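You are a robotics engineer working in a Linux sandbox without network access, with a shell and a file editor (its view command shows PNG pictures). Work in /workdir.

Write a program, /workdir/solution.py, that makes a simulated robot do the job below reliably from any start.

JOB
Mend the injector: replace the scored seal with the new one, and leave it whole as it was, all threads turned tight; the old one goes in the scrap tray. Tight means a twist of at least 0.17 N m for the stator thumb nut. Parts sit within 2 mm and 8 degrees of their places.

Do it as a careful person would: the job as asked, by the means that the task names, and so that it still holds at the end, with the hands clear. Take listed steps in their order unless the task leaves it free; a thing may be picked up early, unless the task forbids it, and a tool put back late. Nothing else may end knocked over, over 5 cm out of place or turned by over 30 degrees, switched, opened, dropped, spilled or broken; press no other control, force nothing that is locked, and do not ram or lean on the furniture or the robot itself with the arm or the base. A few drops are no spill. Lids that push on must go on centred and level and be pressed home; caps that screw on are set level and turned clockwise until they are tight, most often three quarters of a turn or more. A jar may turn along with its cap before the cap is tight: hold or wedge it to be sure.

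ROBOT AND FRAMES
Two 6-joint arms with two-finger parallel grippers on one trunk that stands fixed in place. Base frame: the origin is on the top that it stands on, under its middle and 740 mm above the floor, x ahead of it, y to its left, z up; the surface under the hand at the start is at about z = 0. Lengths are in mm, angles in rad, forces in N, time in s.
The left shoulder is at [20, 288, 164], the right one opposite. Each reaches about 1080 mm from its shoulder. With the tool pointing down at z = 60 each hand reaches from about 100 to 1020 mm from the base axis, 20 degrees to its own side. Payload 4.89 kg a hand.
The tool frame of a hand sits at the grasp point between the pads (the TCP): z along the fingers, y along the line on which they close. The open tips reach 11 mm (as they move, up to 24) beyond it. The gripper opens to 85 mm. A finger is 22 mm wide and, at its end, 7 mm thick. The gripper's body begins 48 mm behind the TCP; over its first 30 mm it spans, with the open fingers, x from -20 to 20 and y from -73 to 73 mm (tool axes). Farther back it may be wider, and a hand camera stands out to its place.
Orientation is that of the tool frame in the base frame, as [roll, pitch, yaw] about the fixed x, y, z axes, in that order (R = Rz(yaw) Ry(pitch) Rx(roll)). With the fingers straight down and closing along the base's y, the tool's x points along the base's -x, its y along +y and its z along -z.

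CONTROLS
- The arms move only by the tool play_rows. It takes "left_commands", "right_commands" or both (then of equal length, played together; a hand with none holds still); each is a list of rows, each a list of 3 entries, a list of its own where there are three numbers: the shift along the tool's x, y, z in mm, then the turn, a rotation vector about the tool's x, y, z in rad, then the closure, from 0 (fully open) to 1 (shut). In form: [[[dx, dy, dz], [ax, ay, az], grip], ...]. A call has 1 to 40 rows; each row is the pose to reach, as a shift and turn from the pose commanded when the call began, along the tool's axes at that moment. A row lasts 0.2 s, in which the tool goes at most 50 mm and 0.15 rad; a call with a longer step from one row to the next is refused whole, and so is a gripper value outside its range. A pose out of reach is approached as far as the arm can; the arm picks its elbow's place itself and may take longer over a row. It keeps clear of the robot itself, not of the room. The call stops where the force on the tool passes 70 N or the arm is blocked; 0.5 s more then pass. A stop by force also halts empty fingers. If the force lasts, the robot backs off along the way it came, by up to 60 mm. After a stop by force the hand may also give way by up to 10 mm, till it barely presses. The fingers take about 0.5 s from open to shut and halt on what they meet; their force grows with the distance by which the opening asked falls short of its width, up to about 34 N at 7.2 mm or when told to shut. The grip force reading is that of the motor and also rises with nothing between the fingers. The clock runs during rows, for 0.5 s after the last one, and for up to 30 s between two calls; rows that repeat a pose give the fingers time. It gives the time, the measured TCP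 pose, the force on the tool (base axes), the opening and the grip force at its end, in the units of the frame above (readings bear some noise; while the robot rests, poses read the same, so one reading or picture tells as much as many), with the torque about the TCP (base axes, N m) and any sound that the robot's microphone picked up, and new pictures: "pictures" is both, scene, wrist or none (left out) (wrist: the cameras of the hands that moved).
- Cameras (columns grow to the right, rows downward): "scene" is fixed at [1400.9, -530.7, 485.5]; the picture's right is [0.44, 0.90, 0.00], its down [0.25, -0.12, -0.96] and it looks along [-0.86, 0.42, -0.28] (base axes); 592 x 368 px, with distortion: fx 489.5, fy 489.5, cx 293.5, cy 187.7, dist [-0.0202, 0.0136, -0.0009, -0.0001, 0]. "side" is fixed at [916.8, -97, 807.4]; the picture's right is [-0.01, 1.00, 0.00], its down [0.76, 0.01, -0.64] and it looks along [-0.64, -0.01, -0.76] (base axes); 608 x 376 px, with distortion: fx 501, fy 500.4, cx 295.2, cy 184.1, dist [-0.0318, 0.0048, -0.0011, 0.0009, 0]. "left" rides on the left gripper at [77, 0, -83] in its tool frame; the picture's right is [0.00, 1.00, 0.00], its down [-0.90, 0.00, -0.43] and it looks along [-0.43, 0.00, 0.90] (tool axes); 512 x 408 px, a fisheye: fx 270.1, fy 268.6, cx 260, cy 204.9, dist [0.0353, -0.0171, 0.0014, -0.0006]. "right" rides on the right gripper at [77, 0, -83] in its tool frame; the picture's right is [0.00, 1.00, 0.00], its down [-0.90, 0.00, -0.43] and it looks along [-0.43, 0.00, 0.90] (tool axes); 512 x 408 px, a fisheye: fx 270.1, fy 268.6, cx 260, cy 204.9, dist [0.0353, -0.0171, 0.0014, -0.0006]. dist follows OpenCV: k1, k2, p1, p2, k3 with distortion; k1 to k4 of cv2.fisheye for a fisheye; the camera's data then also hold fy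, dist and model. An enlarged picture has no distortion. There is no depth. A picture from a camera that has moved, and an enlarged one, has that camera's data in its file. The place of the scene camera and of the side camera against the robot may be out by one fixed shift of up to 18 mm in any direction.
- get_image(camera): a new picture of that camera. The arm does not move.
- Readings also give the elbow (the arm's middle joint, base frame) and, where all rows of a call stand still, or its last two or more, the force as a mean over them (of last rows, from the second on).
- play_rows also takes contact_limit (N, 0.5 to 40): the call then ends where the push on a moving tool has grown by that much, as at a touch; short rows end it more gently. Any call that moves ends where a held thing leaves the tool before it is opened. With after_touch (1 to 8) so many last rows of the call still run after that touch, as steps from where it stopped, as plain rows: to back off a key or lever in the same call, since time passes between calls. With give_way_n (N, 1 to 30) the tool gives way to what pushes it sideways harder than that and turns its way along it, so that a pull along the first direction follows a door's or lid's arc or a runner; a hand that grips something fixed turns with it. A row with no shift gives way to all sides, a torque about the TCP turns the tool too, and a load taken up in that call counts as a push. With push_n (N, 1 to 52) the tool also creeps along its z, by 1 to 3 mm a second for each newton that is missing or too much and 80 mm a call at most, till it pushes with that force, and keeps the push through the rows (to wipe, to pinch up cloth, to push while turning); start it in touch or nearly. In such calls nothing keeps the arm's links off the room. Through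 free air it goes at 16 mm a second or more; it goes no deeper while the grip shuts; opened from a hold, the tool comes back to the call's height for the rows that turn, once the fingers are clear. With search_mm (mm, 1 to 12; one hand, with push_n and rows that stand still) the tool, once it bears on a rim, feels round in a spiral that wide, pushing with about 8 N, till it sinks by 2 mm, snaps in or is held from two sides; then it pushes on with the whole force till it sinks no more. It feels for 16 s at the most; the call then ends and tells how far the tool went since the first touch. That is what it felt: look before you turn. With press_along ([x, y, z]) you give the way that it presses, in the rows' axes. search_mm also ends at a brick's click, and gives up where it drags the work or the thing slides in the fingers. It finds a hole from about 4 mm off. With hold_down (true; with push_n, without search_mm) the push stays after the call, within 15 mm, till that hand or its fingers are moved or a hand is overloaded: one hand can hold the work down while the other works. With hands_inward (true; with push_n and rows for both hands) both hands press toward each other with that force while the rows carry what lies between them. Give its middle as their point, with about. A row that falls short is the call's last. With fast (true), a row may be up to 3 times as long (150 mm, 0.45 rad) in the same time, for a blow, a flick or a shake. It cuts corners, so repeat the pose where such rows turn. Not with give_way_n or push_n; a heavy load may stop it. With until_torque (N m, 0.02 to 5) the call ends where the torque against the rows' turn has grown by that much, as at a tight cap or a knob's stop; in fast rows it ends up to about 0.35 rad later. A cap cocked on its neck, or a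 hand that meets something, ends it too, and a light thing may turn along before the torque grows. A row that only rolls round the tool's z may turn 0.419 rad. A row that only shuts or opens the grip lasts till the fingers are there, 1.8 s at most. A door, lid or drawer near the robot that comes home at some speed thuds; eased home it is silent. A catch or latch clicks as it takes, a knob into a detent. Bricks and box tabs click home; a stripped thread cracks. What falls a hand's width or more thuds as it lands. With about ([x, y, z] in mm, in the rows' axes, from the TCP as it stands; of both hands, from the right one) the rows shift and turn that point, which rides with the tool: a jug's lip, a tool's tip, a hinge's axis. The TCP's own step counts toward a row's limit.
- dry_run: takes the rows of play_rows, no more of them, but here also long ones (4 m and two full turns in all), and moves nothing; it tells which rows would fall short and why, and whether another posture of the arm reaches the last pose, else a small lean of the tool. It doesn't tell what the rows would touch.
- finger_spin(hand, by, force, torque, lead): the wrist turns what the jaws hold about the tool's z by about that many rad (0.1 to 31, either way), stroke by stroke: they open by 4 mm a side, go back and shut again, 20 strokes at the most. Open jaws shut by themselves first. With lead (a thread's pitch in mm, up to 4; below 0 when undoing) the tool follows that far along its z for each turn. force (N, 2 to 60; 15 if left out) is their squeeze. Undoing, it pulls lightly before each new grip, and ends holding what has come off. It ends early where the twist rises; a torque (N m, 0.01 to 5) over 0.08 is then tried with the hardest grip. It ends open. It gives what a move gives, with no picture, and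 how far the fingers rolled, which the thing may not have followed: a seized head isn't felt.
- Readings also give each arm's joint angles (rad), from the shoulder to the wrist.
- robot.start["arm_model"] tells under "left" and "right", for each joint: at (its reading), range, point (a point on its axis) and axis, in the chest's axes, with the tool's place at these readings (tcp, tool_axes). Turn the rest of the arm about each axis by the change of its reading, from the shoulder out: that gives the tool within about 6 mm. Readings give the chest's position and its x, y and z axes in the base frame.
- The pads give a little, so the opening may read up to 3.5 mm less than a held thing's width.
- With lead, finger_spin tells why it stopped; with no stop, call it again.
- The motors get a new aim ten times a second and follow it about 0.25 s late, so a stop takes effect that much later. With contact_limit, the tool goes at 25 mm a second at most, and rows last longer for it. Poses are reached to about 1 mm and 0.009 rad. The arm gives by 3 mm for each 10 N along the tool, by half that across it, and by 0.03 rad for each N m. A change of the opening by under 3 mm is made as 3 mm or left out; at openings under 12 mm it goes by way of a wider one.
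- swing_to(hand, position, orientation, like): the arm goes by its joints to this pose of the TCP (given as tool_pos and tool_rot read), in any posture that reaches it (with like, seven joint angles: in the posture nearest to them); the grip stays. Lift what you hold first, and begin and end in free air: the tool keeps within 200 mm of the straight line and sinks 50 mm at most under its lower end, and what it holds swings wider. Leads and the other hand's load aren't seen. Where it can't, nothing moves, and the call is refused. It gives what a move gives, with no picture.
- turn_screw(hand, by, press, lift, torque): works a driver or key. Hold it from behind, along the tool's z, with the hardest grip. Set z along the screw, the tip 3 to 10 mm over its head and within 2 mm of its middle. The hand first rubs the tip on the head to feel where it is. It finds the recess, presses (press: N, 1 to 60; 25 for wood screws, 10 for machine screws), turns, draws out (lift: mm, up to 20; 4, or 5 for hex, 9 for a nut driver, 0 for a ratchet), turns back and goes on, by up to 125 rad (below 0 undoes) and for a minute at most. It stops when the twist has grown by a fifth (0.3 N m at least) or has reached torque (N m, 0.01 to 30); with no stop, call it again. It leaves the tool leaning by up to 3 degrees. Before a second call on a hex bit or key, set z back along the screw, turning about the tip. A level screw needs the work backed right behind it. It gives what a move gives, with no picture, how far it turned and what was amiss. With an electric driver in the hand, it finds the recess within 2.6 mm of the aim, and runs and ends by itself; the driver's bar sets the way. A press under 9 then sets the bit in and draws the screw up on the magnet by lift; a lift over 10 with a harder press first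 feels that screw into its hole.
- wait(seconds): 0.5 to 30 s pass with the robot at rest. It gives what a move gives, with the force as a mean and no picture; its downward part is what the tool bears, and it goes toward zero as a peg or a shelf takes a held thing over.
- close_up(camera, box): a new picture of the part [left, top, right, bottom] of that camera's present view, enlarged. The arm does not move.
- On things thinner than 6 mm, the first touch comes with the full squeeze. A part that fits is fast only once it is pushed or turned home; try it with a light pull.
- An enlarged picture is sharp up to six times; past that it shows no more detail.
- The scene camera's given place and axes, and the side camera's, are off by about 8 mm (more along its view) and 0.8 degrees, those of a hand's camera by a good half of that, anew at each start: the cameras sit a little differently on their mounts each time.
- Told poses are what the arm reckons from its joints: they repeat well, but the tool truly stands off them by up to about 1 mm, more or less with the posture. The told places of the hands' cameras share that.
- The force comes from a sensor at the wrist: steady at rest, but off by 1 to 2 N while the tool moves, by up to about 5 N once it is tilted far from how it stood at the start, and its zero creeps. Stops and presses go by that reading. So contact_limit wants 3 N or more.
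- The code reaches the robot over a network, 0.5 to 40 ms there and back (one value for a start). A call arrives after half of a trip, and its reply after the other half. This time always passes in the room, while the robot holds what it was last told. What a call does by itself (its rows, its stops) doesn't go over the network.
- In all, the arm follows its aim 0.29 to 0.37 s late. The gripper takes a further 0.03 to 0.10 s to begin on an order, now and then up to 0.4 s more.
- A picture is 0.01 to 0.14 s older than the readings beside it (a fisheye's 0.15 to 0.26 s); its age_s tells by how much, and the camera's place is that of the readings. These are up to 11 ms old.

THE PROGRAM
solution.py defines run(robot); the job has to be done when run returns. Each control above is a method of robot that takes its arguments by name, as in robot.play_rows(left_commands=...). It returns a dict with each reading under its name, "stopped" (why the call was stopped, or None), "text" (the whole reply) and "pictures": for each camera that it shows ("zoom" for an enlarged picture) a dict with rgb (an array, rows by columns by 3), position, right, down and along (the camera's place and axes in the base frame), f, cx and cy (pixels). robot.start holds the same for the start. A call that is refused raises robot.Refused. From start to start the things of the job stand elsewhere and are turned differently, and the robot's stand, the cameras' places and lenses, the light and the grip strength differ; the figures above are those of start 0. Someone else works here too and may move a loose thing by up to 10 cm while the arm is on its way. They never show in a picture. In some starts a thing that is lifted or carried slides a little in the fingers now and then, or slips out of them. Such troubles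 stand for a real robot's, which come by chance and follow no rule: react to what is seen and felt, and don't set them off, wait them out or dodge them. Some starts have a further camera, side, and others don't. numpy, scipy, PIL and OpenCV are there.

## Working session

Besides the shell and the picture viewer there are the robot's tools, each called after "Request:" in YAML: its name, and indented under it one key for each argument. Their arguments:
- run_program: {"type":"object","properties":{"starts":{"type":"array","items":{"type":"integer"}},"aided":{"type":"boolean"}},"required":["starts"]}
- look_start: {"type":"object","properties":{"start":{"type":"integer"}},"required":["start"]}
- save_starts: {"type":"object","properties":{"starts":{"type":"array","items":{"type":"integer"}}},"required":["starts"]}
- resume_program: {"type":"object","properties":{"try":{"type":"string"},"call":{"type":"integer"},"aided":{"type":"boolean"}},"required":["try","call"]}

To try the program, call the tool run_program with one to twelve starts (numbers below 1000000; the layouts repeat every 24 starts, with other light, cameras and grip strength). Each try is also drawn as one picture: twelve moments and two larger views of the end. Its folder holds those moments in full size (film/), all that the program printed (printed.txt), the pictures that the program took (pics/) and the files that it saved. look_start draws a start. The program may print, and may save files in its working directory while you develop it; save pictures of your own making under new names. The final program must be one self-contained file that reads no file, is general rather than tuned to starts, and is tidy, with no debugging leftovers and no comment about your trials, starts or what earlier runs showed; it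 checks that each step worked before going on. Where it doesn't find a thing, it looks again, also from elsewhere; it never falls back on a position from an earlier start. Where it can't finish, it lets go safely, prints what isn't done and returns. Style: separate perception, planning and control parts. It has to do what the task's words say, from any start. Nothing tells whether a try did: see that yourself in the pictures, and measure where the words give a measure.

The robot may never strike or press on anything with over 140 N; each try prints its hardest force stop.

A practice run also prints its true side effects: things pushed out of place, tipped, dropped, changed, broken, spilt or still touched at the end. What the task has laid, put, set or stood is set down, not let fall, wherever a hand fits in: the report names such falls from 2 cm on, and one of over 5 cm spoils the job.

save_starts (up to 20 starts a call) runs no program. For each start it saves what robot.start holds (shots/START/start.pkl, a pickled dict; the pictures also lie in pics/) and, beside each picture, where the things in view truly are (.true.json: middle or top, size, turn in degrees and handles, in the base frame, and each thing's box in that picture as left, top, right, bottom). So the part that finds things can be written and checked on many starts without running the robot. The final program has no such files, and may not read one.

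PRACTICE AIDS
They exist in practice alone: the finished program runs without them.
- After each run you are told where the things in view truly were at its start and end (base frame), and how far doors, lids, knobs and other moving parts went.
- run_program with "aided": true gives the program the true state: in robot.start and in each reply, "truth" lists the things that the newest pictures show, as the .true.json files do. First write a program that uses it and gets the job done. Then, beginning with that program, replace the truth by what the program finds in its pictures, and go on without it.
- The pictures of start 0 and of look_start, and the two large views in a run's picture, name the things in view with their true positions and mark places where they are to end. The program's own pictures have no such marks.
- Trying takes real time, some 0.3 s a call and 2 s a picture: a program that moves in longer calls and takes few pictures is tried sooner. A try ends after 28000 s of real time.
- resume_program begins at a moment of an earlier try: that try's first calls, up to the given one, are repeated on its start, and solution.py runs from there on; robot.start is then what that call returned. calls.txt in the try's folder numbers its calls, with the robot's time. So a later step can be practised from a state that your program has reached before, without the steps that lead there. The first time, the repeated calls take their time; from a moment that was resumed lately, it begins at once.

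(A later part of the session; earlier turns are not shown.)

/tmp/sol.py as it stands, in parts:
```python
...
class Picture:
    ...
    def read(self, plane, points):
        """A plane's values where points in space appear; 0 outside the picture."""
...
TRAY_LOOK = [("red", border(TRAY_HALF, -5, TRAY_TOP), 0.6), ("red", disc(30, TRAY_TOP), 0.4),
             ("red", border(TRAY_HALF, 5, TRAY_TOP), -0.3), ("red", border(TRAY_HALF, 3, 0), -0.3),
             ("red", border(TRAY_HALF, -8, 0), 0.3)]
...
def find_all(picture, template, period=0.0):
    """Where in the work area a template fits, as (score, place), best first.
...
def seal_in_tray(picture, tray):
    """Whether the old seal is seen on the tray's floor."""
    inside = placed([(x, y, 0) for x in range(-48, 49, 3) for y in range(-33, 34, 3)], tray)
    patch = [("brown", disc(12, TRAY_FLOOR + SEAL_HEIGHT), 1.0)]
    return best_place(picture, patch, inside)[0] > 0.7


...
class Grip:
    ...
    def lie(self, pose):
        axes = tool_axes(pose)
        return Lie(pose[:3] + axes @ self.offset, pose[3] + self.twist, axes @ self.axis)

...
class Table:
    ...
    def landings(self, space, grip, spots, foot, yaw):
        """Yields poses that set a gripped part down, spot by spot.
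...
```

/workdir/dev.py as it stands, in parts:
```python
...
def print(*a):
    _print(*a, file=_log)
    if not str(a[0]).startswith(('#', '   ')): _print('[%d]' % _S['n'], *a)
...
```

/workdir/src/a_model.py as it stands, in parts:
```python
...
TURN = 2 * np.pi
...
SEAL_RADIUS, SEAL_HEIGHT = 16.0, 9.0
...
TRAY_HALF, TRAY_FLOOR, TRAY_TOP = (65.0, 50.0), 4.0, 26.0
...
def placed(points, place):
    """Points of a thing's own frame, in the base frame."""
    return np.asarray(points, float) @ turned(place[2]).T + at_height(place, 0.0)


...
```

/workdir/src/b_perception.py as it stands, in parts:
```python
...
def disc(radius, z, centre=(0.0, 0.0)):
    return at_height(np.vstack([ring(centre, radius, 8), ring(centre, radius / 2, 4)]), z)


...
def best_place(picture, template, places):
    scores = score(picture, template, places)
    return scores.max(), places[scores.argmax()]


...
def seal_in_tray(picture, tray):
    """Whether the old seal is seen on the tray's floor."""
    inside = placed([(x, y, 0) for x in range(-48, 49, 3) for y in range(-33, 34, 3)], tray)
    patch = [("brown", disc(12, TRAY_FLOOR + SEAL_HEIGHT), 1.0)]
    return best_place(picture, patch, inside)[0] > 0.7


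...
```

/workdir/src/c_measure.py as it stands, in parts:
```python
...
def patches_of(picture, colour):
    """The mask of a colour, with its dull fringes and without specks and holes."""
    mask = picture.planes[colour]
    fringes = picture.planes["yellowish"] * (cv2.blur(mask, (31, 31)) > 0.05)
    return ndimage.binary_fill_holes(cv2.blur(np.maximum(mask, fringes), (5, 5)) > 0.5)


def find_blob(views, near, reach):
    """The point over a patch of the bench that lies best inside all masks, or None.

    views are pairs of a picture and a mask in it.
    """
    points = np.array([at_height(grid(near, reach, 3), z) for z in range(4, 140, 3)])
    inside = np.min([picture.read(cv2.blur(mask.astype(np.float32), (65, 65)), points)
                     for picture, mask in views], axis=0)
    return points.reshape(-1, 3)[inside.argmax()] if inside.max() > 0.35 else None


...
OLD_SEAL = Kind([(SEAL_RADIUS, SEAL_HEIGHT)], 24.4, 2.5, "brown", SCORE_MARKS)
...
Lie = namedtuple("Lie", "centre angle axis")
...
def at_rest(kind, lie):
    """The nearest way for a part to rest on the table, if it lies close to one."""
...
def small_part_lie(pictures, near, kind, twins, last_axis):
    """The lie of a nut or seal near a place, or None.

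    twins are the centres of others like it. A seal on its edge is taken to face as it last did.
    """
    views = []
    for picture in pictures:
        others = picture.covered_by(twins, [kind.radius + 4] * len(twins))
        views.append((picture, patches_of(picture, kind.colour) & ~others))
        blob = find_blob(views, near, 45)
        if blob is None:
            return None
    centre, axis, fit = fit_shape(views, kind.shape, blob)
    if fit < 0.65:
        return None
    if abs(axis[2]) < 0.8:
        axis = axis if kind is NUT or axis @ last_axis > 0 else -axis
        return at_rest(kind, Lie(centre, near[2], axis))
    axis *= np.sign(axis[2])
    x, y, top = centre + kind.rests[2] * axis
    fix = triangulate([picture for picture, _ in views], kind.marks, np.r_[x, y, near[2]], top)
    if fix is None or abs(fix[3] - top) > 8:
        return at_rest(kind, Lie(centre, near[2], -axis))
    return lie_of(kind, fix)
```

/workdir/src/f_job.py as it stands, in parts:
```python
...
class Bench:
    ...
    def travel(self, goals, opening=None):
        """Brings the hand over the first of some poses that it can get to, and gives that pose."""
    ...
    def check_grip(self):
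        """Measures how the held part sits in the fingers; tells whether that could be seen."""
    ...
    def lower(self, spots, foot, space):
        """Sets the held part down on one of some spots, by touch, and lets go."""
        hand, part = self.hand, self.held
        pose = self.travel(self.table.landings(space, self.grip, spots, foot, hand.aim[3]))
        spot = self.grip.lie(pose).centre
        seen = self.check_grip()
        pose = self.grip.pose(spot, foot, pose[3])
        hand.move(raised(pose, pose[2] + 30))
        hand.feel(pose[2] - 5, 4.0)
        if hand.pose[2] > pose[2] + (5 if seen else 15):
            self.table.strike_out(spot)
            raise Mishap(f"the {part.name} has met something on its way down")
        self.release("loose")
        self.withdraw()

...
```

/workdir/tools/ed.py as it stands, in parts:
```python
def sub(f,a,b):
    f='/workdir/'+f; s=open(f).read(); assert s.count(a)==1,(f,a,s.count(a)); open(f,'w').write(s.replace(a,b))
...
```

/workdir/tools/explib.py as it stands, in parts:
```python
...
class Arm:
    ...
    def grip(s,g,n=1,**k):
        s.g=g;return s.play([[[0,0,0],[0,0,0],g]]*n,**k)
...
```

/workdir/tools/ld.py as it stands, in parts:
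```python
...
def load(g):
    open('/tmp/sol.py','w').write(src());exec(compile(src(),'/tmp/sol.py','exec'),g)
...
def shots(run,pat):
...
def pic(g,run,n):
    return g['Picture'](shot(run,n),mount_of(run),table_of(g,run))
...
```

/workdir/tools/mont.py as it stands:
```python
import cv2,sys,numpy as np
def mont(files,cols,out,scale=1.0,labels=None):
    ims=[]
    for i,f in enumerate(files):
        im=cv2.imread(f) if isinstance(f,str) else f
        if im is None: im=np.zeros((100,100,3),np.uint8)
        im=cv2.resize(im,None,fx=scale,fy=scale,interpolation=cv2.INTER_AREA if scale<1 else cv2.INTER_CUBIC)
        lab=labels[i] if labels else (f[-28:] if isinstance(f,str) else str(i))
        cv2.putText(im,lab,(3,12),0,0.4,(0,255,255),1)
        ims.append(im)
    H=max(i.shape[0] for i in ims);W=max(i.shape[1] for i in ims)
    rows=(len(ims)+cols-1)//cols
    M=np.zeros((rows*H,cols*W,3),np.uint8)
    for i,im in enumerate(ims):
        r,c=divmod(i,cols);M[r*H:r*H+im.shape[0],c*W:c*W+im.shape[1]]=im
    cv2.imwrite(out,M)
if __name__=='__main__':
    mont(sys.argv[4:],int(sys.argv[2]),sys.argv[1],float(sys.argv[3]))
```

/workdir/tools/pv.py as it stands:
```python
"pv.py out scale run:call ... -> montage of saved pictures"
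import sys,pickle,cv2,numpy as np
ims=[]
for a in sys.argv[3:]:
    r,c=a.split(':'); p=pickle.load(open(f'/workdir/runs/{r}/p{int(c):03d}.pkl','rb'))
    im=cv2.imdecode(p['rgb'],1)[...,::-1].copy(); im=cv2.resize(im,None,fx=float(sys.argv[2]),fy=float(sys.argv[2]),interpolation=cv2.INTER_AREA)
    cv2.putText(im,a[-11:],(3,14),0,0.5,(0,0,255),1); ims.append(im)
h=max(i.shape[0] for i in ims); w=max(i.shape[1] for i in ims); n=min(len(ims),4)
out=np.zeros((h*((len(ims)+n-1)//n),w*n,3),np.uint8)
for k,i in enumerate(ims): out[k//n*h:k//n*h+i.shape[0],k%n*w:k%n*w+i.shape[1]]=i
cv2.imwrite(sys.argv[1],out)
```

View /tmp/a.png

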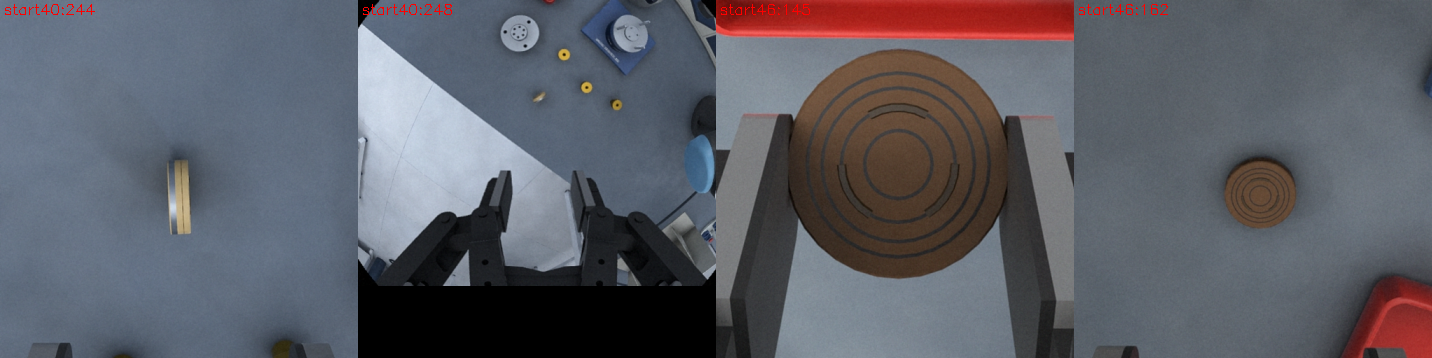

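```bash
cd /workdir && tools/lg 021_start42 178 232 150 | grep -v "move<travel"; tools/lg 021_start47 262 292 170 | grep -v "move<travel"; python3 tools/pv.py /tmp/a.png 0.7 021_start40:219 021_start40:223 021_start39:177 021_start39:186 021_start39:190 021_start39:194 021_start39:147 021_start39:151; cat tools/cases.py tools/t_lie.py
```

```text
Trying again: the left hand didn't get there: injected: the held thing left the tool.
#180 397 l strain<let_go<recover [140.9, -85.5, 180.1] -79 F [0.8, -0.4, 0.1] Tz -0.01 w 22.1 0.1
#181 398 l jaws<release<let_go<recover [140.9, -85.5, 180.2] -79 F [0.3, -0.2, -0.2] Tz -0.01 w 41.9 0.0
#182 399 l feel<let_go<recover [140.9, -85.5, 180.1] -79 F [0.4, -0.2, -0.2] Tz -0.02 w 41.9 0.0
#185 get_image wide_view<sight_tray<scrap_old_seal
#188 close_up close_view<look_at<views_around<small_part_lie<examine<locate<scrap_old_seal
#192 close_up close_view<look_at<views_around<small_part_lie<examine<locate<scrap_old_seal
#196 close_up close_view<look_at<views_around<small_part_lie<examine<locate<scrap_old_seal
   fit_shape blob [143.44 -74.06   4.  ] -> [141.69 -74.81   5.12] [ 0.19 -0.26 -0.95] 0.9529976374209422
   measure SCORE_MARKS guess [140.84 -73.64   1.24] 9.4 -> [139.69 -82.22   1.24   0.54] [217. 827.] fit 0.02
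   measure SCORE_MARKS guess [140.84 -73.64   1.24] 9.4 -> [136.19 -79.97   1.24  26.83] [ 947. -115.] fit 0.02
   measure SCORE_MARKS guess [140.84 -73.64   1.24] 9.4 -> [144.83 -83.45   1.24  27.53] [164. 254.] fit 0.01
#201 426 l move<settle<close_on<seize<scrap_old_seal [140.5, -80.9, 66.1] -100 F [0.2, -1.0, 0.7] Tz 0.02 w 41.9 0.2
#202 429 l feel<close_on<seize<scrap_old_seal [140.6, -81.1, 27.0] -100 F [0.8, -0.7, 0.4] Tz 0.05 w 41.9 0.0
#203 430 l jaws<close_on<seize<scrap_old_seal [140.6, -81.1, 27.1] -100 F [0.2, -1.0, 0.8] Tz 0.02 w 31.7 34.5
#204 434 l feel<lift<seize<scrap_old_seal [140.9, -81.2, 66.9] -100 F [0.5, -0.9, 0.1] Tz 0.02 w 31.7 33.1
#205 436 l move<withdraw<lift<seize<scrap_old_seal [140.7, -80.9, 180.8] -100 F [0.6, -1.1, -0.2] Tz 0.02 w 31.7 34.0
#208 get_image wide_view<sight_tray<scrap_old_seal
#212 446 l move<lower<scrap_old_seal [147.5, -215.4, 56.0] 142 F [0.3, 2.2, -0.9] Tz 0.29 w 31.7 34.1
#213 450 l feel<lower<scrap_old_seal [147.8, -215.4, 29.4] 142 F [0.5, 2.2, -0.2] Tz 0.28 w 31.7 34.4 stopped in row 16 (left hand): the force on the 
#214 450 l jaws<release<lower<scrap_old_seal [147.8, -215.4, 29.4] 142 F [0.7, 2.2, -0.8] Tz 0.31 w 41.6 0.0
#215 452 l move<withdraw<lower<scrap_old_seal [147.2, -215.9, 180.1] 142 F [0.7, 2.1, -0.8] Tz 0.29 w 41.6 0.1
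#218 get_image wide_view<sight_tray<scrap_old_seal
Trying again: the old seal isn't in the scrap tray.
#219 457 l strain<let_go<recover [165.0, -229.3, 180.6] 142 F [0.4, -0.4, 0.1] Tz -0.01 w 41.6 0.1
#220 457 l feel<let_go<recover [165.0, -229.3, 180.6] 142 F [0.5, -0.5, -0.2] Tz -0.01 w 41.6 0.0
#223 get_image wide_view<sight_tray<scrap_old_seal
#226 close_up close_view<look_at<views_around<small_part_lie<examine<locate<scrap_old_seal
#230 get_image wide_view<search<locate<scrap_old_seal
#262 close_up close_view<look_at<is_home<fit_nut
   measure BORE_MARKS guess [ 246.89 -108.51    5.26] 114.0 -> [ 246.82 -108.15    5.26  114.  ] [0. 0.] fit 1.00
#265 close_up close_view<look_at<sight<pick<fit_nut
   measure BORE_MARKS guess [ 119.64 -180.07    4.4 ] 30.0 -> [ 119.42 -180.23    4.4    30.  ] [0. 0.] fit 1.00
#268 536 r move<settle<close_on<pick<fit_nut [119.2, -181.1, 66.5] -169 F [0.3, 0.0, -0.3] Tz 0.0 w 34.6 0.0
#269 538 r move<settle<close_on<pick<fit_nut [119.9, -180.3, 66.7] -169 F [0.4, -0.3, -0.5] Tz -0.01 w 34.6 0.1
#270 540 r feel<close_on<pick<fit_nut [119.9, -181.0, 42.4] -169 F [0.4, 0.2, -0.8] Tz -0.01 w 34.6 0.1
#271 540 r jaws<close_on<pick<fit_nut [119.9, -181.1, 42.4] -169 F [0.5, 0.3, -0.3] Tz -0.01 w 14.4 0.1
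Trying again: the second nut isn't between the fingers.
#272 542 r strain<let_go<recover [119.9, -181.1, 42.4] -169 F [0.5, 0.2, -0.8] Tz -0.01 w 14.4 0.1
#273 548 r feel<let_go<recover [119.8, -181.0, 179.9] -169 F [0.7, 0.0, -0.6] Tz -0.05 w 14.4 0.0
#276 close_up close_view<look_at<sight_injector<retrieve<recover
   measure PORT_MARKS guess [ 221.24 -124.07    5.26] 100.0 -> [ 221.23 -123.87    5.26  100.  ] [0. 0.] fit 1.00
#279 close_up close_view<look_at<views_around<small_part_lie<examine<locate<retrieve<recover
#283 get_image wide_view<search<locate<retrieve<recover
#286 close_up close_view<look_at<views_around<small_part_lie<examine<locate<retrieve<recover
#290 close_up close_view<look_at<views_around<small_part_lie<examine<locate<retrieve<recover
"collects three-view cases of lost parts from runs into data/cases.pkl"
import sys;sys.path.insert(0,'/workdir/tools')
from ld import *;load(globals())
f='/workdir/data/cases.pkl';C=pickle.load(open(f,'rb')) if os.path.exists(f) else {}
for d in sorted(glob.glob('/workdir/runs/%s_start*'%sys.argv[1])):
    r=os.path.basename(d);S=shots(r,'small_part_lie');L=log(r)
    for i,(n,m) in enumerate(S):
        if m and 'fit_shape' in m[0]:
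            at=[j for j,l in enumerate(L) if l.startswith('#%d '%n)][0]
            step=[re.search('(_nut|scrap_old|fit_new)',l) for l in L[:at] if l.startswith('#')];step=[s.group(1) for s in step if s][-1]
            C[r,n]=dict(kind={'_nut':'NUT','scrap_old':'OLD_SEAL','fit_new':'NEW_SEAL'}[step],blob=np.array(nums(m[0])[:3]),mount=mount_of(r),table=table_of(globals(),r),
               shots=[pickle.load(open(f'{d}/p{k:03d}.pkl','rb')) for k,_ in S[i-2:i+1]])
pickle.dump(C,open(f,'wb'));print(len(C))
import sys;sys.path.insert(0,'tools')
from ld import *;load(globals())
_f=fit_shape;last=[None]
def fit_shape(*a): last[0]=_f(*a); return last[0]
for i,(k,c) in enumerate(cases().items()):
    if not eval(sys.argv[1]): continue
    kind=globals()[c['kind']];l=small_part_lie(case_pics(globals(),c),np.r_[c['blob'][:2],0],kind,[],UP)
    print(k[0][-2:],k[1],c['kind'][:3],'sil %.1f'%last[0][0][2],last[0][1],'%.2f'%last[0][2],'->',l and (l.centre[2].round(1),l.axis,at_rest(kind,l).axis[2]))
```

View /tmp/a.png

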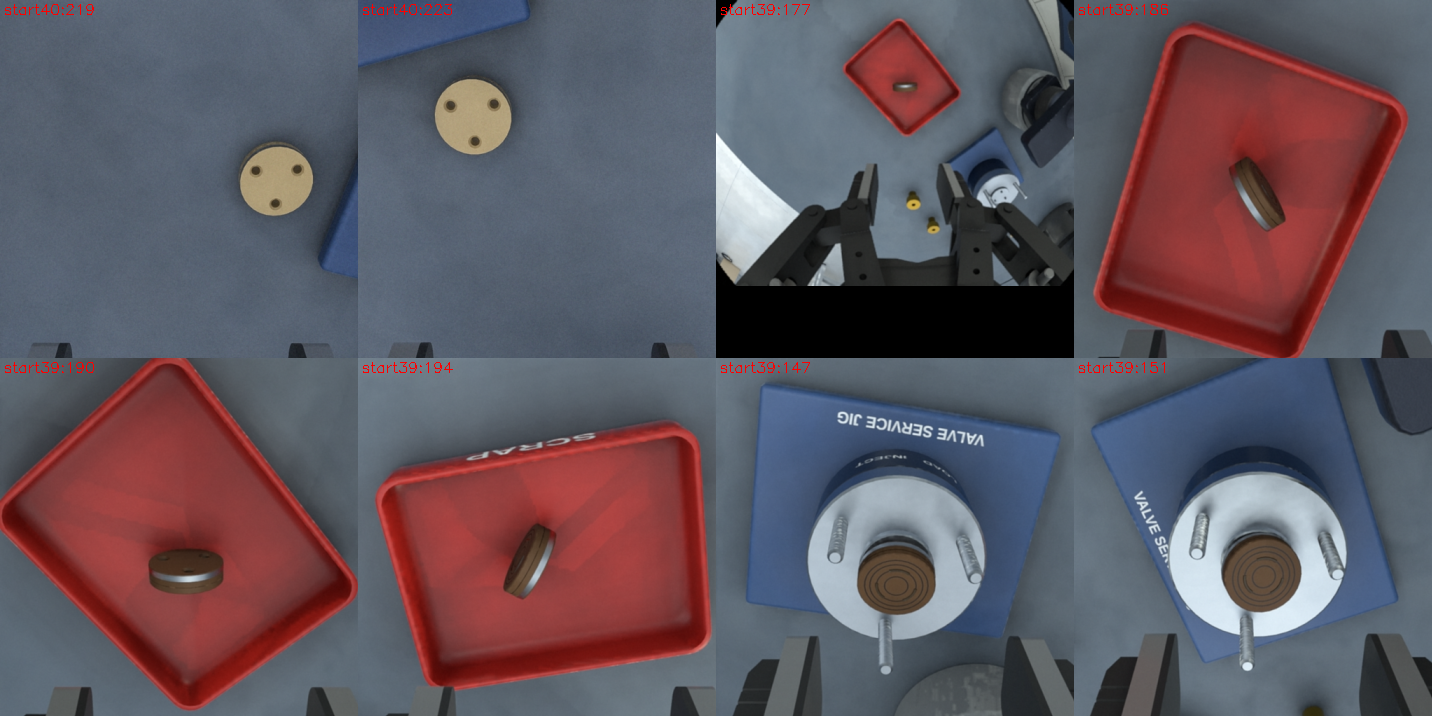

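```bash
cd /workdir && python3 tools/cases.py 021 && cat > /tmp/t.py <<'E'
import sys;sys.path.insert(0,'/workdir/tools')
from ld import *;load(globals())
for d in sorted(glob.glob('/workdir/runs/02[01]_start*')):
    r=os.path.basename(d);out=[]
    for n,_ in shots(r,'wide_view<sight_tray')[:7]:
        try:p=pic(globals(),r,n)
        except FileNotFoundError: continue
        h=find_all(p,TRAY_LOOK,TURN/2)
        if not h or h[0][0]<0.8: out.append((n,'-'));continue
        tray=h[0][1]
        inside=placed([(x,y,TRAY_FLOOR+SEAL_HEIGHT) for x in range(-56,57,2) for y in range(-40,41,2)],tray)
        out.append((n,int(4*p.read('brown',inside).sum()),int(4*(1-p.read('red',inside)).sum()),int(seal_in_tray(p,tray))))
    print(r,*out)
E
python3 /tmp/t.py
```

```text
164
020_start26 (142, 0, 0, 0) (152, 727, 768, 1)
020_start37 (143, 0, 0, 0) (153, 724, 769, 1)
020_start39 (411, 0, 0, 0) (421, 714, 766, 1)
020_start40 (188, 0, 0, 0) (418, 0, 0, 0) (428, 727, 770, 1)
020_start41 (460, 0, 0, 0) (470, 727, 777, 1)
020_start42 (200, 0, 0, 0) (210, 732, 773, 1)
020_start43 (380, 0, 0, 0) (390, 713, 751, 1)
020_start45
021_start32 (143, 0, 0, 0) (153, 715, 768, 1)
021_start37 (141, 0, 0, 0) (151, 727, 773, 1)
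021_start39 (144, 0, 0, 0) (167, 0, 0, 0) (177, 208, 343, 0) (182, 240, 383, 0) (205, 0, 0, 0) (214, 157, 312, 0) (219, 174, 319, 0)
021_start40 (189, 0, 0, 0) (199, 705, 770, 1)
021_start41 (142, 0, 0, 0) (164, 0, 0, 0) (174, 741, 778, 1)
021_start42 (185, 0, 0, 0) (208, 0, 0, 0) (218, 162, 297, 0) (223, 184, 312, 0) (335, 148, 256, 0) (447, 151, 259, 0) (559, 146, 262, 0)
021_start43 (183, 0, 0, 0) (193, 716, 763, 1)
021_start45 (219, 0, 0, 0) (229, 730, 767, 1)
021_start46 (142, 0, 0, 0) (158, 0, 0, 0) (184, 0, 0, 0) (205, 0, 0, 0) (214, 753, 802, 1)
021_start47 (143, 0, 0, 0) (153, 709, 763, 1)
```

```bash
cd /workdir && python3 - <<'E'
import sys; sys.path.insert(0,'tools')
from ed import *
cut_ = open('tools/ed.py').read(); print(cut_)
sub('src/b_perception.py','''    inside = placed([(x, y, 0) for x in range(-48, 49, 3) for y in range(-33, 34, 3)], tray)
    patch = [("brown", disc(12, TRAY_FLOOR + SEAL_HEIGHT), 1.0)]
    return best_place(picture, patch, inside)[0] > 0.7
''','''    floor = [(x, y, TRAY_FLOOR + SEAL_HEIGHT) for x in range(-56, 57) for y in range(-40, 41)]
    return picture.read("brown", placed(floor, tray)).sum() > SEAL_RADIUS * SEAL_HEIGHT / 2
''')
sub('src/c_measure.py','''    """The mask of a colour, with its dull fringes and without specks and holes."""
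    mask = picture.planes[colour]
    fringes = picture.planes["yellowish"] * (cv2.blur(mask, (31, 31)) > 0.05)
    return ndimage.binary_fill_holes(cv2.blur(np.maximum(mask, fringes), (5, 5)) > 0.5)
''','''    """The mask of a colour, with its dull fringes and without specks, slits and holes."""
    mask = picture.planes[colour]
    fringes = picture.planes["yellowish"] * (cv2.blur(mask, (31, 31)) > 0.05)
    mask = cv2.blur(np.maximum(mask, fringes), (5, 5)) > 0.5
    return ndimage.binary_fill_holes(ndimage.binary_closing(mask, iterations=5))
''')
sub('src/c_measure.py','inside.max() > 0.35','inside.max() > 0.15')
sub('src/c_measure.py','''    axis *= np.sign(axis[2])
''','''    axis *= np.sign(axis[2])
    if kind is OLD_SEAL:
        return at_rest(kind, Lie(centre, near[2], axis))
''')
sub('src/c_measure.py','''    twins are the centres of others like it. A seal on its edge is taken to face as it last did.
''','''    twins are the centres of others like it. A seal on its edge is taken to face as it last did,
    and either face of the old seal counts as its top.
''')
E
python3 tools/t_lie.py "k[0]>'021' and (k[0][-2:]!='40' or k[1]<420)"
```

```text
def sub(f,a,b):
    f='/workdir/'+f; s=open(f).read(); assert s.count(a)==1,(f,a,s.count(a)); open(f,'w').write(s.replace(a,b))
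def cut(f,a,b,new):
    f='/workdir/'+f; s=open(f).read(); i=s.index(a); j=s.index(b,i) if b else len(s); open(f,'w').write(s[:i]+new+s[j:])

32 254 NUT sil 23.9 [0.02 0.   1.  ] 0.97 -> (np.float64(23.7), array([-0.02, -0.02,  1.  ]), np.float64(1.0))
39 155 OLD sil 75.2 [-0.36  0.26  0.9 ] 0.93 -> (np.float64(75.2), array([-0.36,  0.26,  0.9 ]), np.float64(0.8965853364112083))
39 194 OLD sil 17.5 [-0.66 -0.73  0.16] 0.76 -> (np.float64(16.0), array([-0.67, -0.74,  0.  ]), np.float64(0.0))
39 231 OLD sil 16.4 [ 0.7   0.7  -0.15] 0.78 -> (np.float64(16.0), array([-0.71, -0.71,  0.  ]), np.float64(0.0))
39 270 OLD sil 16.4 [-0.7  -0.7   0.14] 0.78 -> (np.float64(16.0), array([-0.71, -0.71,  0.  ]), np.float64(0.0))
39 309 OLD sil 16.4 [-0.68 -0.72  0.15] 0.78 -> (np.float64(16.0), array([-0.69, -0.73,  0.  ]), np.float64(0.0))
39 348 OLD sil 16.8 [-0.7  -0.7   0.17] 0.79 -> (np.float64(16.0), array([-0.71, -0.71,  0.  ]), np.float64(0.0))
39 387 OLD sil 16.8 [ 0.7   0.7  -0.17] 0.77 -> (np.float64(16.0), array([-0.71, -0.71,  0.  ]), np.float64(0.0))
40 67 NUT sil 10.0 [ 0.98 -0.18  0.02] 0.96 -> (np.float64(12.0), array([ 0.98, -0.18,  0.  ]), np.float64(0.0))
40 95 NUT sil 22.8 [0. 0. 1.] 0.96 -> (np.float64(22.6), array([-0.  ,  0.02,  1.  ]), np.float64(1.0))
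40 227 NEW sil 2.9 [-0.   -0.02  1.  ] 0.97 -> (np.float64(4.5), array([-0., -0., -1.]), np.float64(-1.0))
40 259 NEW sil 15.2 [-0.23  0.87  0.44] 0.40 -> None
40 270 NEW sil 13.4 [-0.43  0.78 -0.46] 0.38 -> None
40 281 NEW sil 11.9 [0.51 0.77 0.39] 0.40 -> None
40 322 NEW sil 13.0 [-0.47 -0.77 -0.43] 0.40 -> None
40 386 NEW sil 13.4 [-0.43  0.78 -0.47] 0.39 -> None
40 397 NEW sil 9.6 [-0.66 -0.62 -0.42] 0.38 -> None
40 408 NEW sil 14.5 [-0.39  0.85  0.35] 0.38 -> None
41 153 OLD sil 74.1 [-0.51 -0.33 -0.8 ] 0.93 -> (np.float64(74.1), array([0.51, 0.33, 0.8 ]), np.float64(0.7960462410656581))
42 64 NUT sil 23.9 [-0.02  0.01  1.  ] 0.95 -> (np.float64(23.5), array([-0.01, -0.01,  1.  ]), np.float64(1.0))
42 91 NUT sil 23.6 [-0.02 -0.01  1.  ] 0.95 -> (np.float64(23.4), array([-0.  , -0.02,  1.  ]), np.float64(1.0))
42 196 OLD sil 4.4 [ 0.37 -0.04  0.93] 0.95 -> (np.float64(4.5), array([0., 0., 1.]), np.float64(1.0))
43 228 NEW sil 73.8 [ 0.51 -0.21  0.83] 0.92 -> (np.float64(72.8), array([ 0.35, -0.23,  0.91]), np.float64(0.9056323350534948))
43 252 NEW sil 4.8 [-0.13  0.25  0.96] 0.97 -> (np.float64(3.3), array([-0., -0.,  1.]), np.float64(1.0))
43 375 NUT sil 10.8 [ 0.17 -0.99  0.  ] 0.95 -> (np.float64(12.0), array([ 0.17, -0.99,  0.  ]), np.float64(0.0))
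43 402 NUT sil 5.4 [-0.    0.01  1.  ] 0.95 -> (np.float64(6.0), array([-0., -0., -1.]), np.float64(-1.0))
43 428 NUT sil 11.2 [ 1.   -0.04 -0.01] 0.94 -> (np.float64(12.0), array([ 1.  , -0.04,  0.  ]), np.float64(0.0))
43 464 NUT sil 23.2 [0.01 0.01 1.  ] 0.96 -> (np.float64(22.7), array([-0.01, -0.01,  1.  ]), np.float64(1.0))
45 127 NUT sil 9.3 [-0.47 -0.88 -0.04] 0.96 -> (np.float64(12.0), array([-0.47, -0.88,  0.  ]), np.float64(0.0))
45 160 NUT sil 10.7 [ 0.88  0.47 -0.01] 0.96 -> (np.float64(12.0), array([0.88, 0.47, 0.  ]), np.float64(0.0))
45 185 NUT sil 23.2 [0.01 0.   1.  ] 0.97 -> (np.float64(23.1), array([-0.02,  0.01,  1.  ]), np.float64(1.0))
45 447 NUT sil 10.3 [ 0.99  0.16 -0.01] 0.96 -> (np.float64(12.0), array([0.99, 0.16, 0.  ]), np.float64(0.0))
45 472 NUT sil 10.4 [-0.3  -0.95  0.  ] 0.96 -> (np.float64(12.0), array([-0.3 , -0.95,  0.  ]), np.float64(0.0))
45 498 NUT sil 23.2 [ 0.   -0.02  1.  ] 0.96 -> (np.float64(23.0), array([-0.01, -0.01,  1.  ]), np.float64(1.0))
46 170 OLD sil 5.1 [ 0.32 -0.05  0.95] 0.95 -> (np.float64(4.5), array([0., 0., 1.]), np.float64(1.0))
46 195 OLD sil 5.5 [0.32 0.05 0.95] 0.95 -> (np.float64(4.5), array([0., 0., 1.]), np.float64(1.0))
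47 294 NUT sil 12.2 [-0.8  0.6  0. ] 0.95 -> (np.float64(12.0), array([-0.8,  0.6,  0. ]), np.float64(0.0))
47 321 NUT sil 23.9 [0.02 0.   1.  ] 0.96 -> (np.float64(23.6), array([-0.02, -0.  ,  1.  ]), np.float64(1.0))
```

```bash
cd /workdir && python3 - <<'E'
import sys; sys.path.insert(0,'tools')
from ed import *
sub('src/f_job.py','''        hand, part = self.hand, self.held
        pose = self.travel(self.table.landings(space, self.grip, spots, foot, hand.aim[3]))
        spot = self.grip.lie(pose).centre
        seen = self.check_grip()
        pose = self.grip.pose(spot, foot, pose[3])
''','''        hand, part, lean = self.hand, self.held, None
        while lean != self.grip.lean:   # a part that has tipped in the fingers needs a new plan
            pose = self.travel(self.table.landings(space, self.grip, spots, foot, hand.aim[3]))
            spot, lean = self.grip.lie(pose).centre, self.grip.lean
            seen = self.check_grip()
        pose = self.grip.pose(spot, foot, pose[3])
''')
E
python3 tools/t_lie.py "k[0]<'021' and c['kind']!='NUT'" | cut -c1-130 | awk '{print}' | sed 's/np.float64//g; s/array//g' | head -60; tools/lg 021_start43 120 150 200 | grep -v "move<travel"
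```

```text
39 209 OLD sil 75.2 [-0.35  0.26  0.9 ] 0.93 -> ((75.2), ([-0.35,  0.26,  0.9 ]), (0.8986515113332021))
39 234 OLD sil 5.1 [-0.12  0.29  0.95] 0.95 -> ((4.5), ([0., 0., 1.]), (1.0))
39 259 OLD sil 5.5 [-0.29 -0.24  0.93] 0.95 -> ((4.5), ([0., 0., 1.]), (1.0))
39 283 OLD sil 6.2 [-0.13  0.36  0.92] 0.95 -> ((4.5), ([0., 0., 1.]), (1.0))
39 308 OLD sil 5.9 [-0.25 -0.22  0.94] 0.95 -> ((4.5), ([0., 0., 1.]), (1.0))
39 332 OLD sil 5.5 [-0.31 -0.26  0.92] 0.95 -> ((4.5), ([0., 0., 1.]), (1.0))
39 356 OLD sil 5.5 [-0.05  0.38  0.92] 0.95 -> ((4.5), ([0., 0., 1.]), (1.0))
39 381 OLD sil 5.1 [-0.12  0.27  0.96] 0.95 -> ((4.5), ([0., 0., 1.]), (1.0))
39 458 NEW sil 74.5 [0.31 0.09 0.95] 0.96 -> ((72.8), ([-0.01, -0.02,  1.  ]), (0.999805933771015))
39 485 NEW sil 6.6 [-0.07  0.23  0.97] 0.98 -> ((4.6), ([0.01, 0.  , 1.  ]), (1.0))
39 510 NEW sil 7.0 [ 0.28 -0.13  0.95] 0.98 -> ((4.8), ([ 0., -0.,  1.]), (1.0))
40 209 OLD sil 7.8 [ 0.33 -0.2   0.92] 0.93 -> ((7.8), ([ 0.33, -0.2 ,  0.92]), (0.9231326627541018))
40 234 OLD sil 4.0 [-0.34 -0.16  0.93] 0.96 -> ((4.5), ([0., 0., 1.]), (1.0))
40 261 OLD sil 3.2 [0.04 0.32 0.95] 0.96 -> ((4.5), ([0., 0., 1.]), (1.0))
40 287 OLD sil 4.0 [ 0.32 -0.16  0.93] 0.95 -> ((4.5), ([0., 0., 1.]), (1.0))
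40 313 OLD sil 3.2 [-0.3  -0.12  0.95] 0.96 -> ((4.5), ([0., 0., 1.]), (1.0))
40 340 OLD sil 4.0 [-0.    0.32  0.95] 0.96 -> ((4.5), ([0., 0., 1.]), (1.0))
40 364 OLD sil 4.0 [-0.05  0.34  0.94] 0.96 -> ((4.5), ([0., 0., 1.]), (1.0))
40 388 OLD sil 4.0 [ 0.31 -0.17  0.93] 0.96 -> ((4.5), ([0., 0., 1.]), (1.0))
40 456 NEW sil 4.4 [ 0.02 -0.    1.  ] 0.96 -> ((4.5), ([-0., -0., -1.]), (-1.0))
40 482 NEW sil 13.4 [-0.86 -0.52  0.01] 0.89 -> ((16.0), ([-0.86, -0.52,  0.  ]), (0.0))
40 510 NEW sil 4.4 [-0.21 -0.08  0.98] 0.98 -> ((4.5), ([-0., -0., -1.]), (-1.0))
40 536 NEW sil 12.6 [ 0.84  0.55 -0.01] 0.89 -> ((16.0), ([-0.84, -0.55,  0.  ]), (0.0))
40 564 NEW sil 4.4 [-0.19 -0.06  0.98] 0.98 -> ((4.5), ([-0., -0., -1.]), (-1.0))
40 589 NEW sil 14.1 [-0.86 -0.52  0.01] 0.89 -> ((16.0), ([-0.86, -0.52,  0.  ]), (0.0))
40 616 NEW sil 4.0 [-0.15 -0.09  0.98] 0.98 -> ((4.5), ([-0., -0., -1.]), (-1.0))
40 642 NEW sil 13.4 [-0.84 -0.54  0.02] 0.88 -> ((16.0), ([-0.84, -0.54,  0.  ]), (0.0))
40 680 NEW sil 4.4 [0.02 0.1  0.99] 0.98 -> ((4.5), ([-0., -0., -1.]), (-1.0))
40 707 NEW sil 13.4 [ 0.82  0.57 -0.01] 0.89 -> ((16.0), ([-0.82, -0.57,  0.  ]), (0.0))
40 733 NEW sil 4.0 [-0.17 -0.07  0.98] 0.98 -> ((4.5), ([-0., -0., -1.]), (-1.0))
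40 759 NEW sil 14.5 [ 0.83  0.56 -0.01] 0.88 -> ((16.0), ([-0.83, -0.56,  0.  ]), (0.0))
40 785 NEW sil 4.4 [-0.18 -0.11  0.98] 0.98 -> ((4.5), ([-0., -0., -1.]), (-1.0))
40 813 NEW sil 12.2 [ 0.85  0.52 -0.01] 0.88 -> ((16.0), ([-0.85, -0.52,  0.  ]), (0.0))
40 841 NEW sil 4.4 [ 0.09 -0.13  0.99] 0.97 -> ((4.5), ([-0., -0., -1.]), (-1.0))
40 865 NEW sil 12.6 [-0.65 -0.76  0.02] 0.89 -> ((16.0), ([-0.65, -0.76,  0.  ]), (0.0))
40 901 NEW sil 4.0 [ 0.12 -0.03  0.99] 0.98 -> ((4.5), ([-0., -0., -1.]), (-1.0))
40 927 NEW sil 13.0 [-0.84 -0.54  0.  ] 0.87 -> ((16.0), ([0.84, 0.54, 0.  ]), (0.0))
40 953 NEW sil 4.0 [-0.19 -0.04  0.98] 0.98 -> ((4.5), ([-0., -0., -1.]), (-1.0))
40 980 NEW sil 4.4 [-0.17 -0.03  0.99] 0.98 -> ((4.5), ([-0., -0., -1.]), (-1.0))
40 1007 NEW sil 11.9 [ 0.83  0.56 -0.01] 0.88 -> ((16.0), ([-0.83, -0.56,  0.  ]), (0.0))
40 1033 NEW sil 4.0 [-0.08 -0.    1.  ] 0.98 -> ((4.5), ([-0., -0., -1.]), (-1.0))
40 1059 NEW sil 13.8 [-0.86 -0.51  0.  ] 0.88 -> ((16.0), ([0.86, 0.51, 0.  ]), (0.0))
40 1085 NEW sil 4.8 [0.   0.05 1.  ] 0.97 -> ((4.5), ([-0., -0., -1.]), (-1.0))
40 1123 NEW sil 13.4 [-0.86 -0.52  0.  ] 0.88 -> ((16.0), ([0.86, 0.52, 0.  ]), (0.0))
40 1151 NEW sil 4.0 [0.07 0.   1.  ] 0.98 -> ((4.5), ([-0., -0., -1.]), (-1.0))
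40 1177 NEW sil 13.0 [-0.84 -0.54  0.01] 0.89 -> ((16.0), ([-0.84, -0.54,  0.  ]), (0.0))
40 1205 NEW sil 4.8 [-0.    0.14  0.99] 0.98 -> ((4.5), ([-0., -0., -1.]), (-1.0))
40 1230 NEW sil 13.8 [-0.65 -0.76  0.01] 0.88 -> ((16.0), ([-0.65, -0.76,  0.  ]), (0.0))
40 1256 NEW sil 4.0 [-0.13 -0.07  0.99] 0.98 -> ((4.5), ([-0., -0., -1.]), (-1.0))
40 1282 NEW sil 12.6 [-0.85 -0.52  0.01] 0.89 -> ((16.0), ([-0.85, -0.52,  0.  ]), (0.0))
40 1311 NEW sil 4.8 [-0.24 -0.08  0.97] 0.97 -> ((4.5), ([-0., -0., -1.]), (-1.0))
41 251 OLD sil 74.1 [0.52 0.31 0.8 ] 0.94 -> ((74.1), ([0.52, 0.31, 0.8 ]), (0.800071946315957))
41 278 OLD sil 7.0 [-0.33 -0.1   0.94] 0.95 -> ((4.5), ([0., 0., 1.]), (1.0))
41 302 OLD sil 6.6 [0.14 0.32 0.94] 0.95 -> ((4.5), ([0., 0., 1.]), (1.0))
41 326 OLD sil 7.0 [ 0.28 -0.23  0.93] 0.95 -> ((4.5), ([0., 0., 1.]), (1.0))
41 353 OLD sil 5.5 [ 0.19 -0.12  0.97] 0.95 -> ((4.5), ([0., 0., 1.]), (1.0))
41 378 OLD sil 6.6 [ 0.23 -0.31  0.92] 0.95 -> ((4.5), ([0., 0., 1.]), (1.0))
41 403 OLD sil 6.6 [0.12 0.32 0.94] 0.95 -> ((4.5), ([0., 0., 1.]), (1.0))
41 430 OLD sil 7.0 [ 0.26 -0.22  0.94] 0.95 -> ((4.5), ([0., 0., 1.]), (1.0))
42 168 OLD sil 4.8 [ 0.29 -0.1   0.95] 0.95 -> ((4.5), ([0., 0., 1.]), (1.0))
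#120 307 r move<settle<close_on<pull_off<remove_stator [162.2, 183.1, 142.1] 27 F [0.2, 0.0, 0.2] Tz 0.01 w 43.2 0.2
#121 309 r feel<close_on<pull_off<remove_stator [162.2, 182.7, 110.2] 27 F [0.4, -0.4, 0.6] Tz 0.01 w 43.2 0.0
#122 310 r jaws<close_on<pull_off<remove_stator [162.1, 182.7, 110.3] 27 F [0.0, -1.5, 1.8] Tz -0.01 w 33.6 44.5
#123 313 r feel<lift<pull_off<remove_stator [162.2, 182.8, 134.1] 27 F [-0.1, -0.4, 0.0] Tz -0.01 w 23.3 0.0 stopped in row 13 (right hand): the held thing left the tool; the commanded pose is now the
Trying again: stopped in row 13 (right hand): the held thing left the tool; the commanded pose is now the measured one.
#124 314 r strain<let_go<recover [162.2, 182.8, 134.1] 27 F [0.1, -0.3, 0.0] Tz -0.01 w 23.3 0.1
#125 315 r jaws<release<let_go<recover [162.2, 182.8, 134.0] 27 F [0.1, -0.3, 0.0] Tz -0.01 w 43.2 0.1
#126 318 r feel<let_go<recover [162.2, 182.4, 179.3] 27 F [0.0, -0.5, -0.3] Tz -0.01 w 43.2 0.0
#129 close_up close_view<look_at<sight_injector<retrieve<recover
   measure BODY_MARKS guess [164.14 183.78   4.14] 0.0 -> [163.73 183.15   4.14   0.  ] [0. 0.] fit 0.65
#132 close_up close_view<look_at<views_around<stator_lie<examine<locate<retrieve<recover
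   measure STATOR_MARKS guess [164.39 183.93   4.14] 38.0 -> [147.59 188.72   4.94  45.86] [-199. -288.] fit 0.20
   measure STATOR_MARKS guess [164.39 183.93   4.14] 57.6 -> [184.44 181.93   4.08 100.69] [ 52. -78.] fit 0.23
   measure STATOR_MARKS guess [164.39 183.93   4.14] 77.2 -> [162.91 183.54   4.14  98.86] [-2. -1.] fit 0.89
#135 close_up close_view<look_at<sight_injector<pull_off<remove_stator
   measure PORT_MARKS guess [163.73 183.15   4.14] 100.0 -> [163.92 183.61   4.14 100.  ] [0. 0.] fit 1.00
#138 328 r move<settle<close_on<pull_off<remove_stator [161.4, 182.2, 141.9] 27 F [0.5, -0.1, 0.8] Tz 0.02 w 43.2 0.1
#139 330 r feel<close_on<pull_off<remove_stator [161.5, 182.8, 109.8] 27 F [-0.1, -0.1, 0.7] Tz 0.01 w 43.2 0.0
#140 331 r jaws<close_on<pull_off<remove_stator [161.5, 182.8, 109.9] 27 F [-0.2, 0.9, 0.7] Tz 0.05 w 33.6 43.6
#141 336 r feel<lift<pull_off<remove_stator [162.3, 182.4, 152.1] 27 F [0.2, 0.0, -5.1] Tz -0.01 w 33.6 44.2
FAULT ['pull_off<remove_stator', 0, 156, 4] move<withdraw<lift<pull_off<remove_stator
#142 339 r move<withdraw<lift<pull_off<remove_stator [161.4, 182.4, 155.8] 27 F [-0.2, 0.7, 0.0] Tz -0.01 w 33.6 39.9
Trying again: the right hand didn't get there: injected: the held thing left the tool.
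#143 340 r strain<let_go<recover [161.5, 182.4, 155.8] 27 F [-0.1, 0.3, 0.1] Tz 0.0 w 33.6 40.3
#144 342 r feel<let_go<recover [162.3, 182.7, 169.7] 27 F [0.3, 0.1, 0.0] Tz -0.01 w 24.0 0.1 stopped in row 5 (right hand): the held thing left the tool; the commanded pose is now the measured one
Trying again: stopped in row 5 (right hand): the held thing left the tool; the commanded pose is now the measured one.
#145 343 r strain<let_go<recover [162.3, 182.7, 169.7] 27 F [0.5, 0.2, -0.2] Tz -0.01 w 24.0 0.0
#146 344 r jaws<release<let_go<recover [162.3, 182.7, 169.7] 27 F [0.4, 0.3, 0.0] Tz -0.01 w 43.9 0.1
#147 345 r feel<let_go<recover [162.4, 182.6, 180.0] 27 F [0.4, -0.1, 0.0] Tz -0.01 w 43.9 0.1
#150 close_up close_view<look_at<sight_injector<retrieve<recover
   measure BODY_MARKS guess [163.92 183.61   4.14] 0.0 -> [164.42 183.8    4.14   0.  ] [0. 0.] fit 0.48
```

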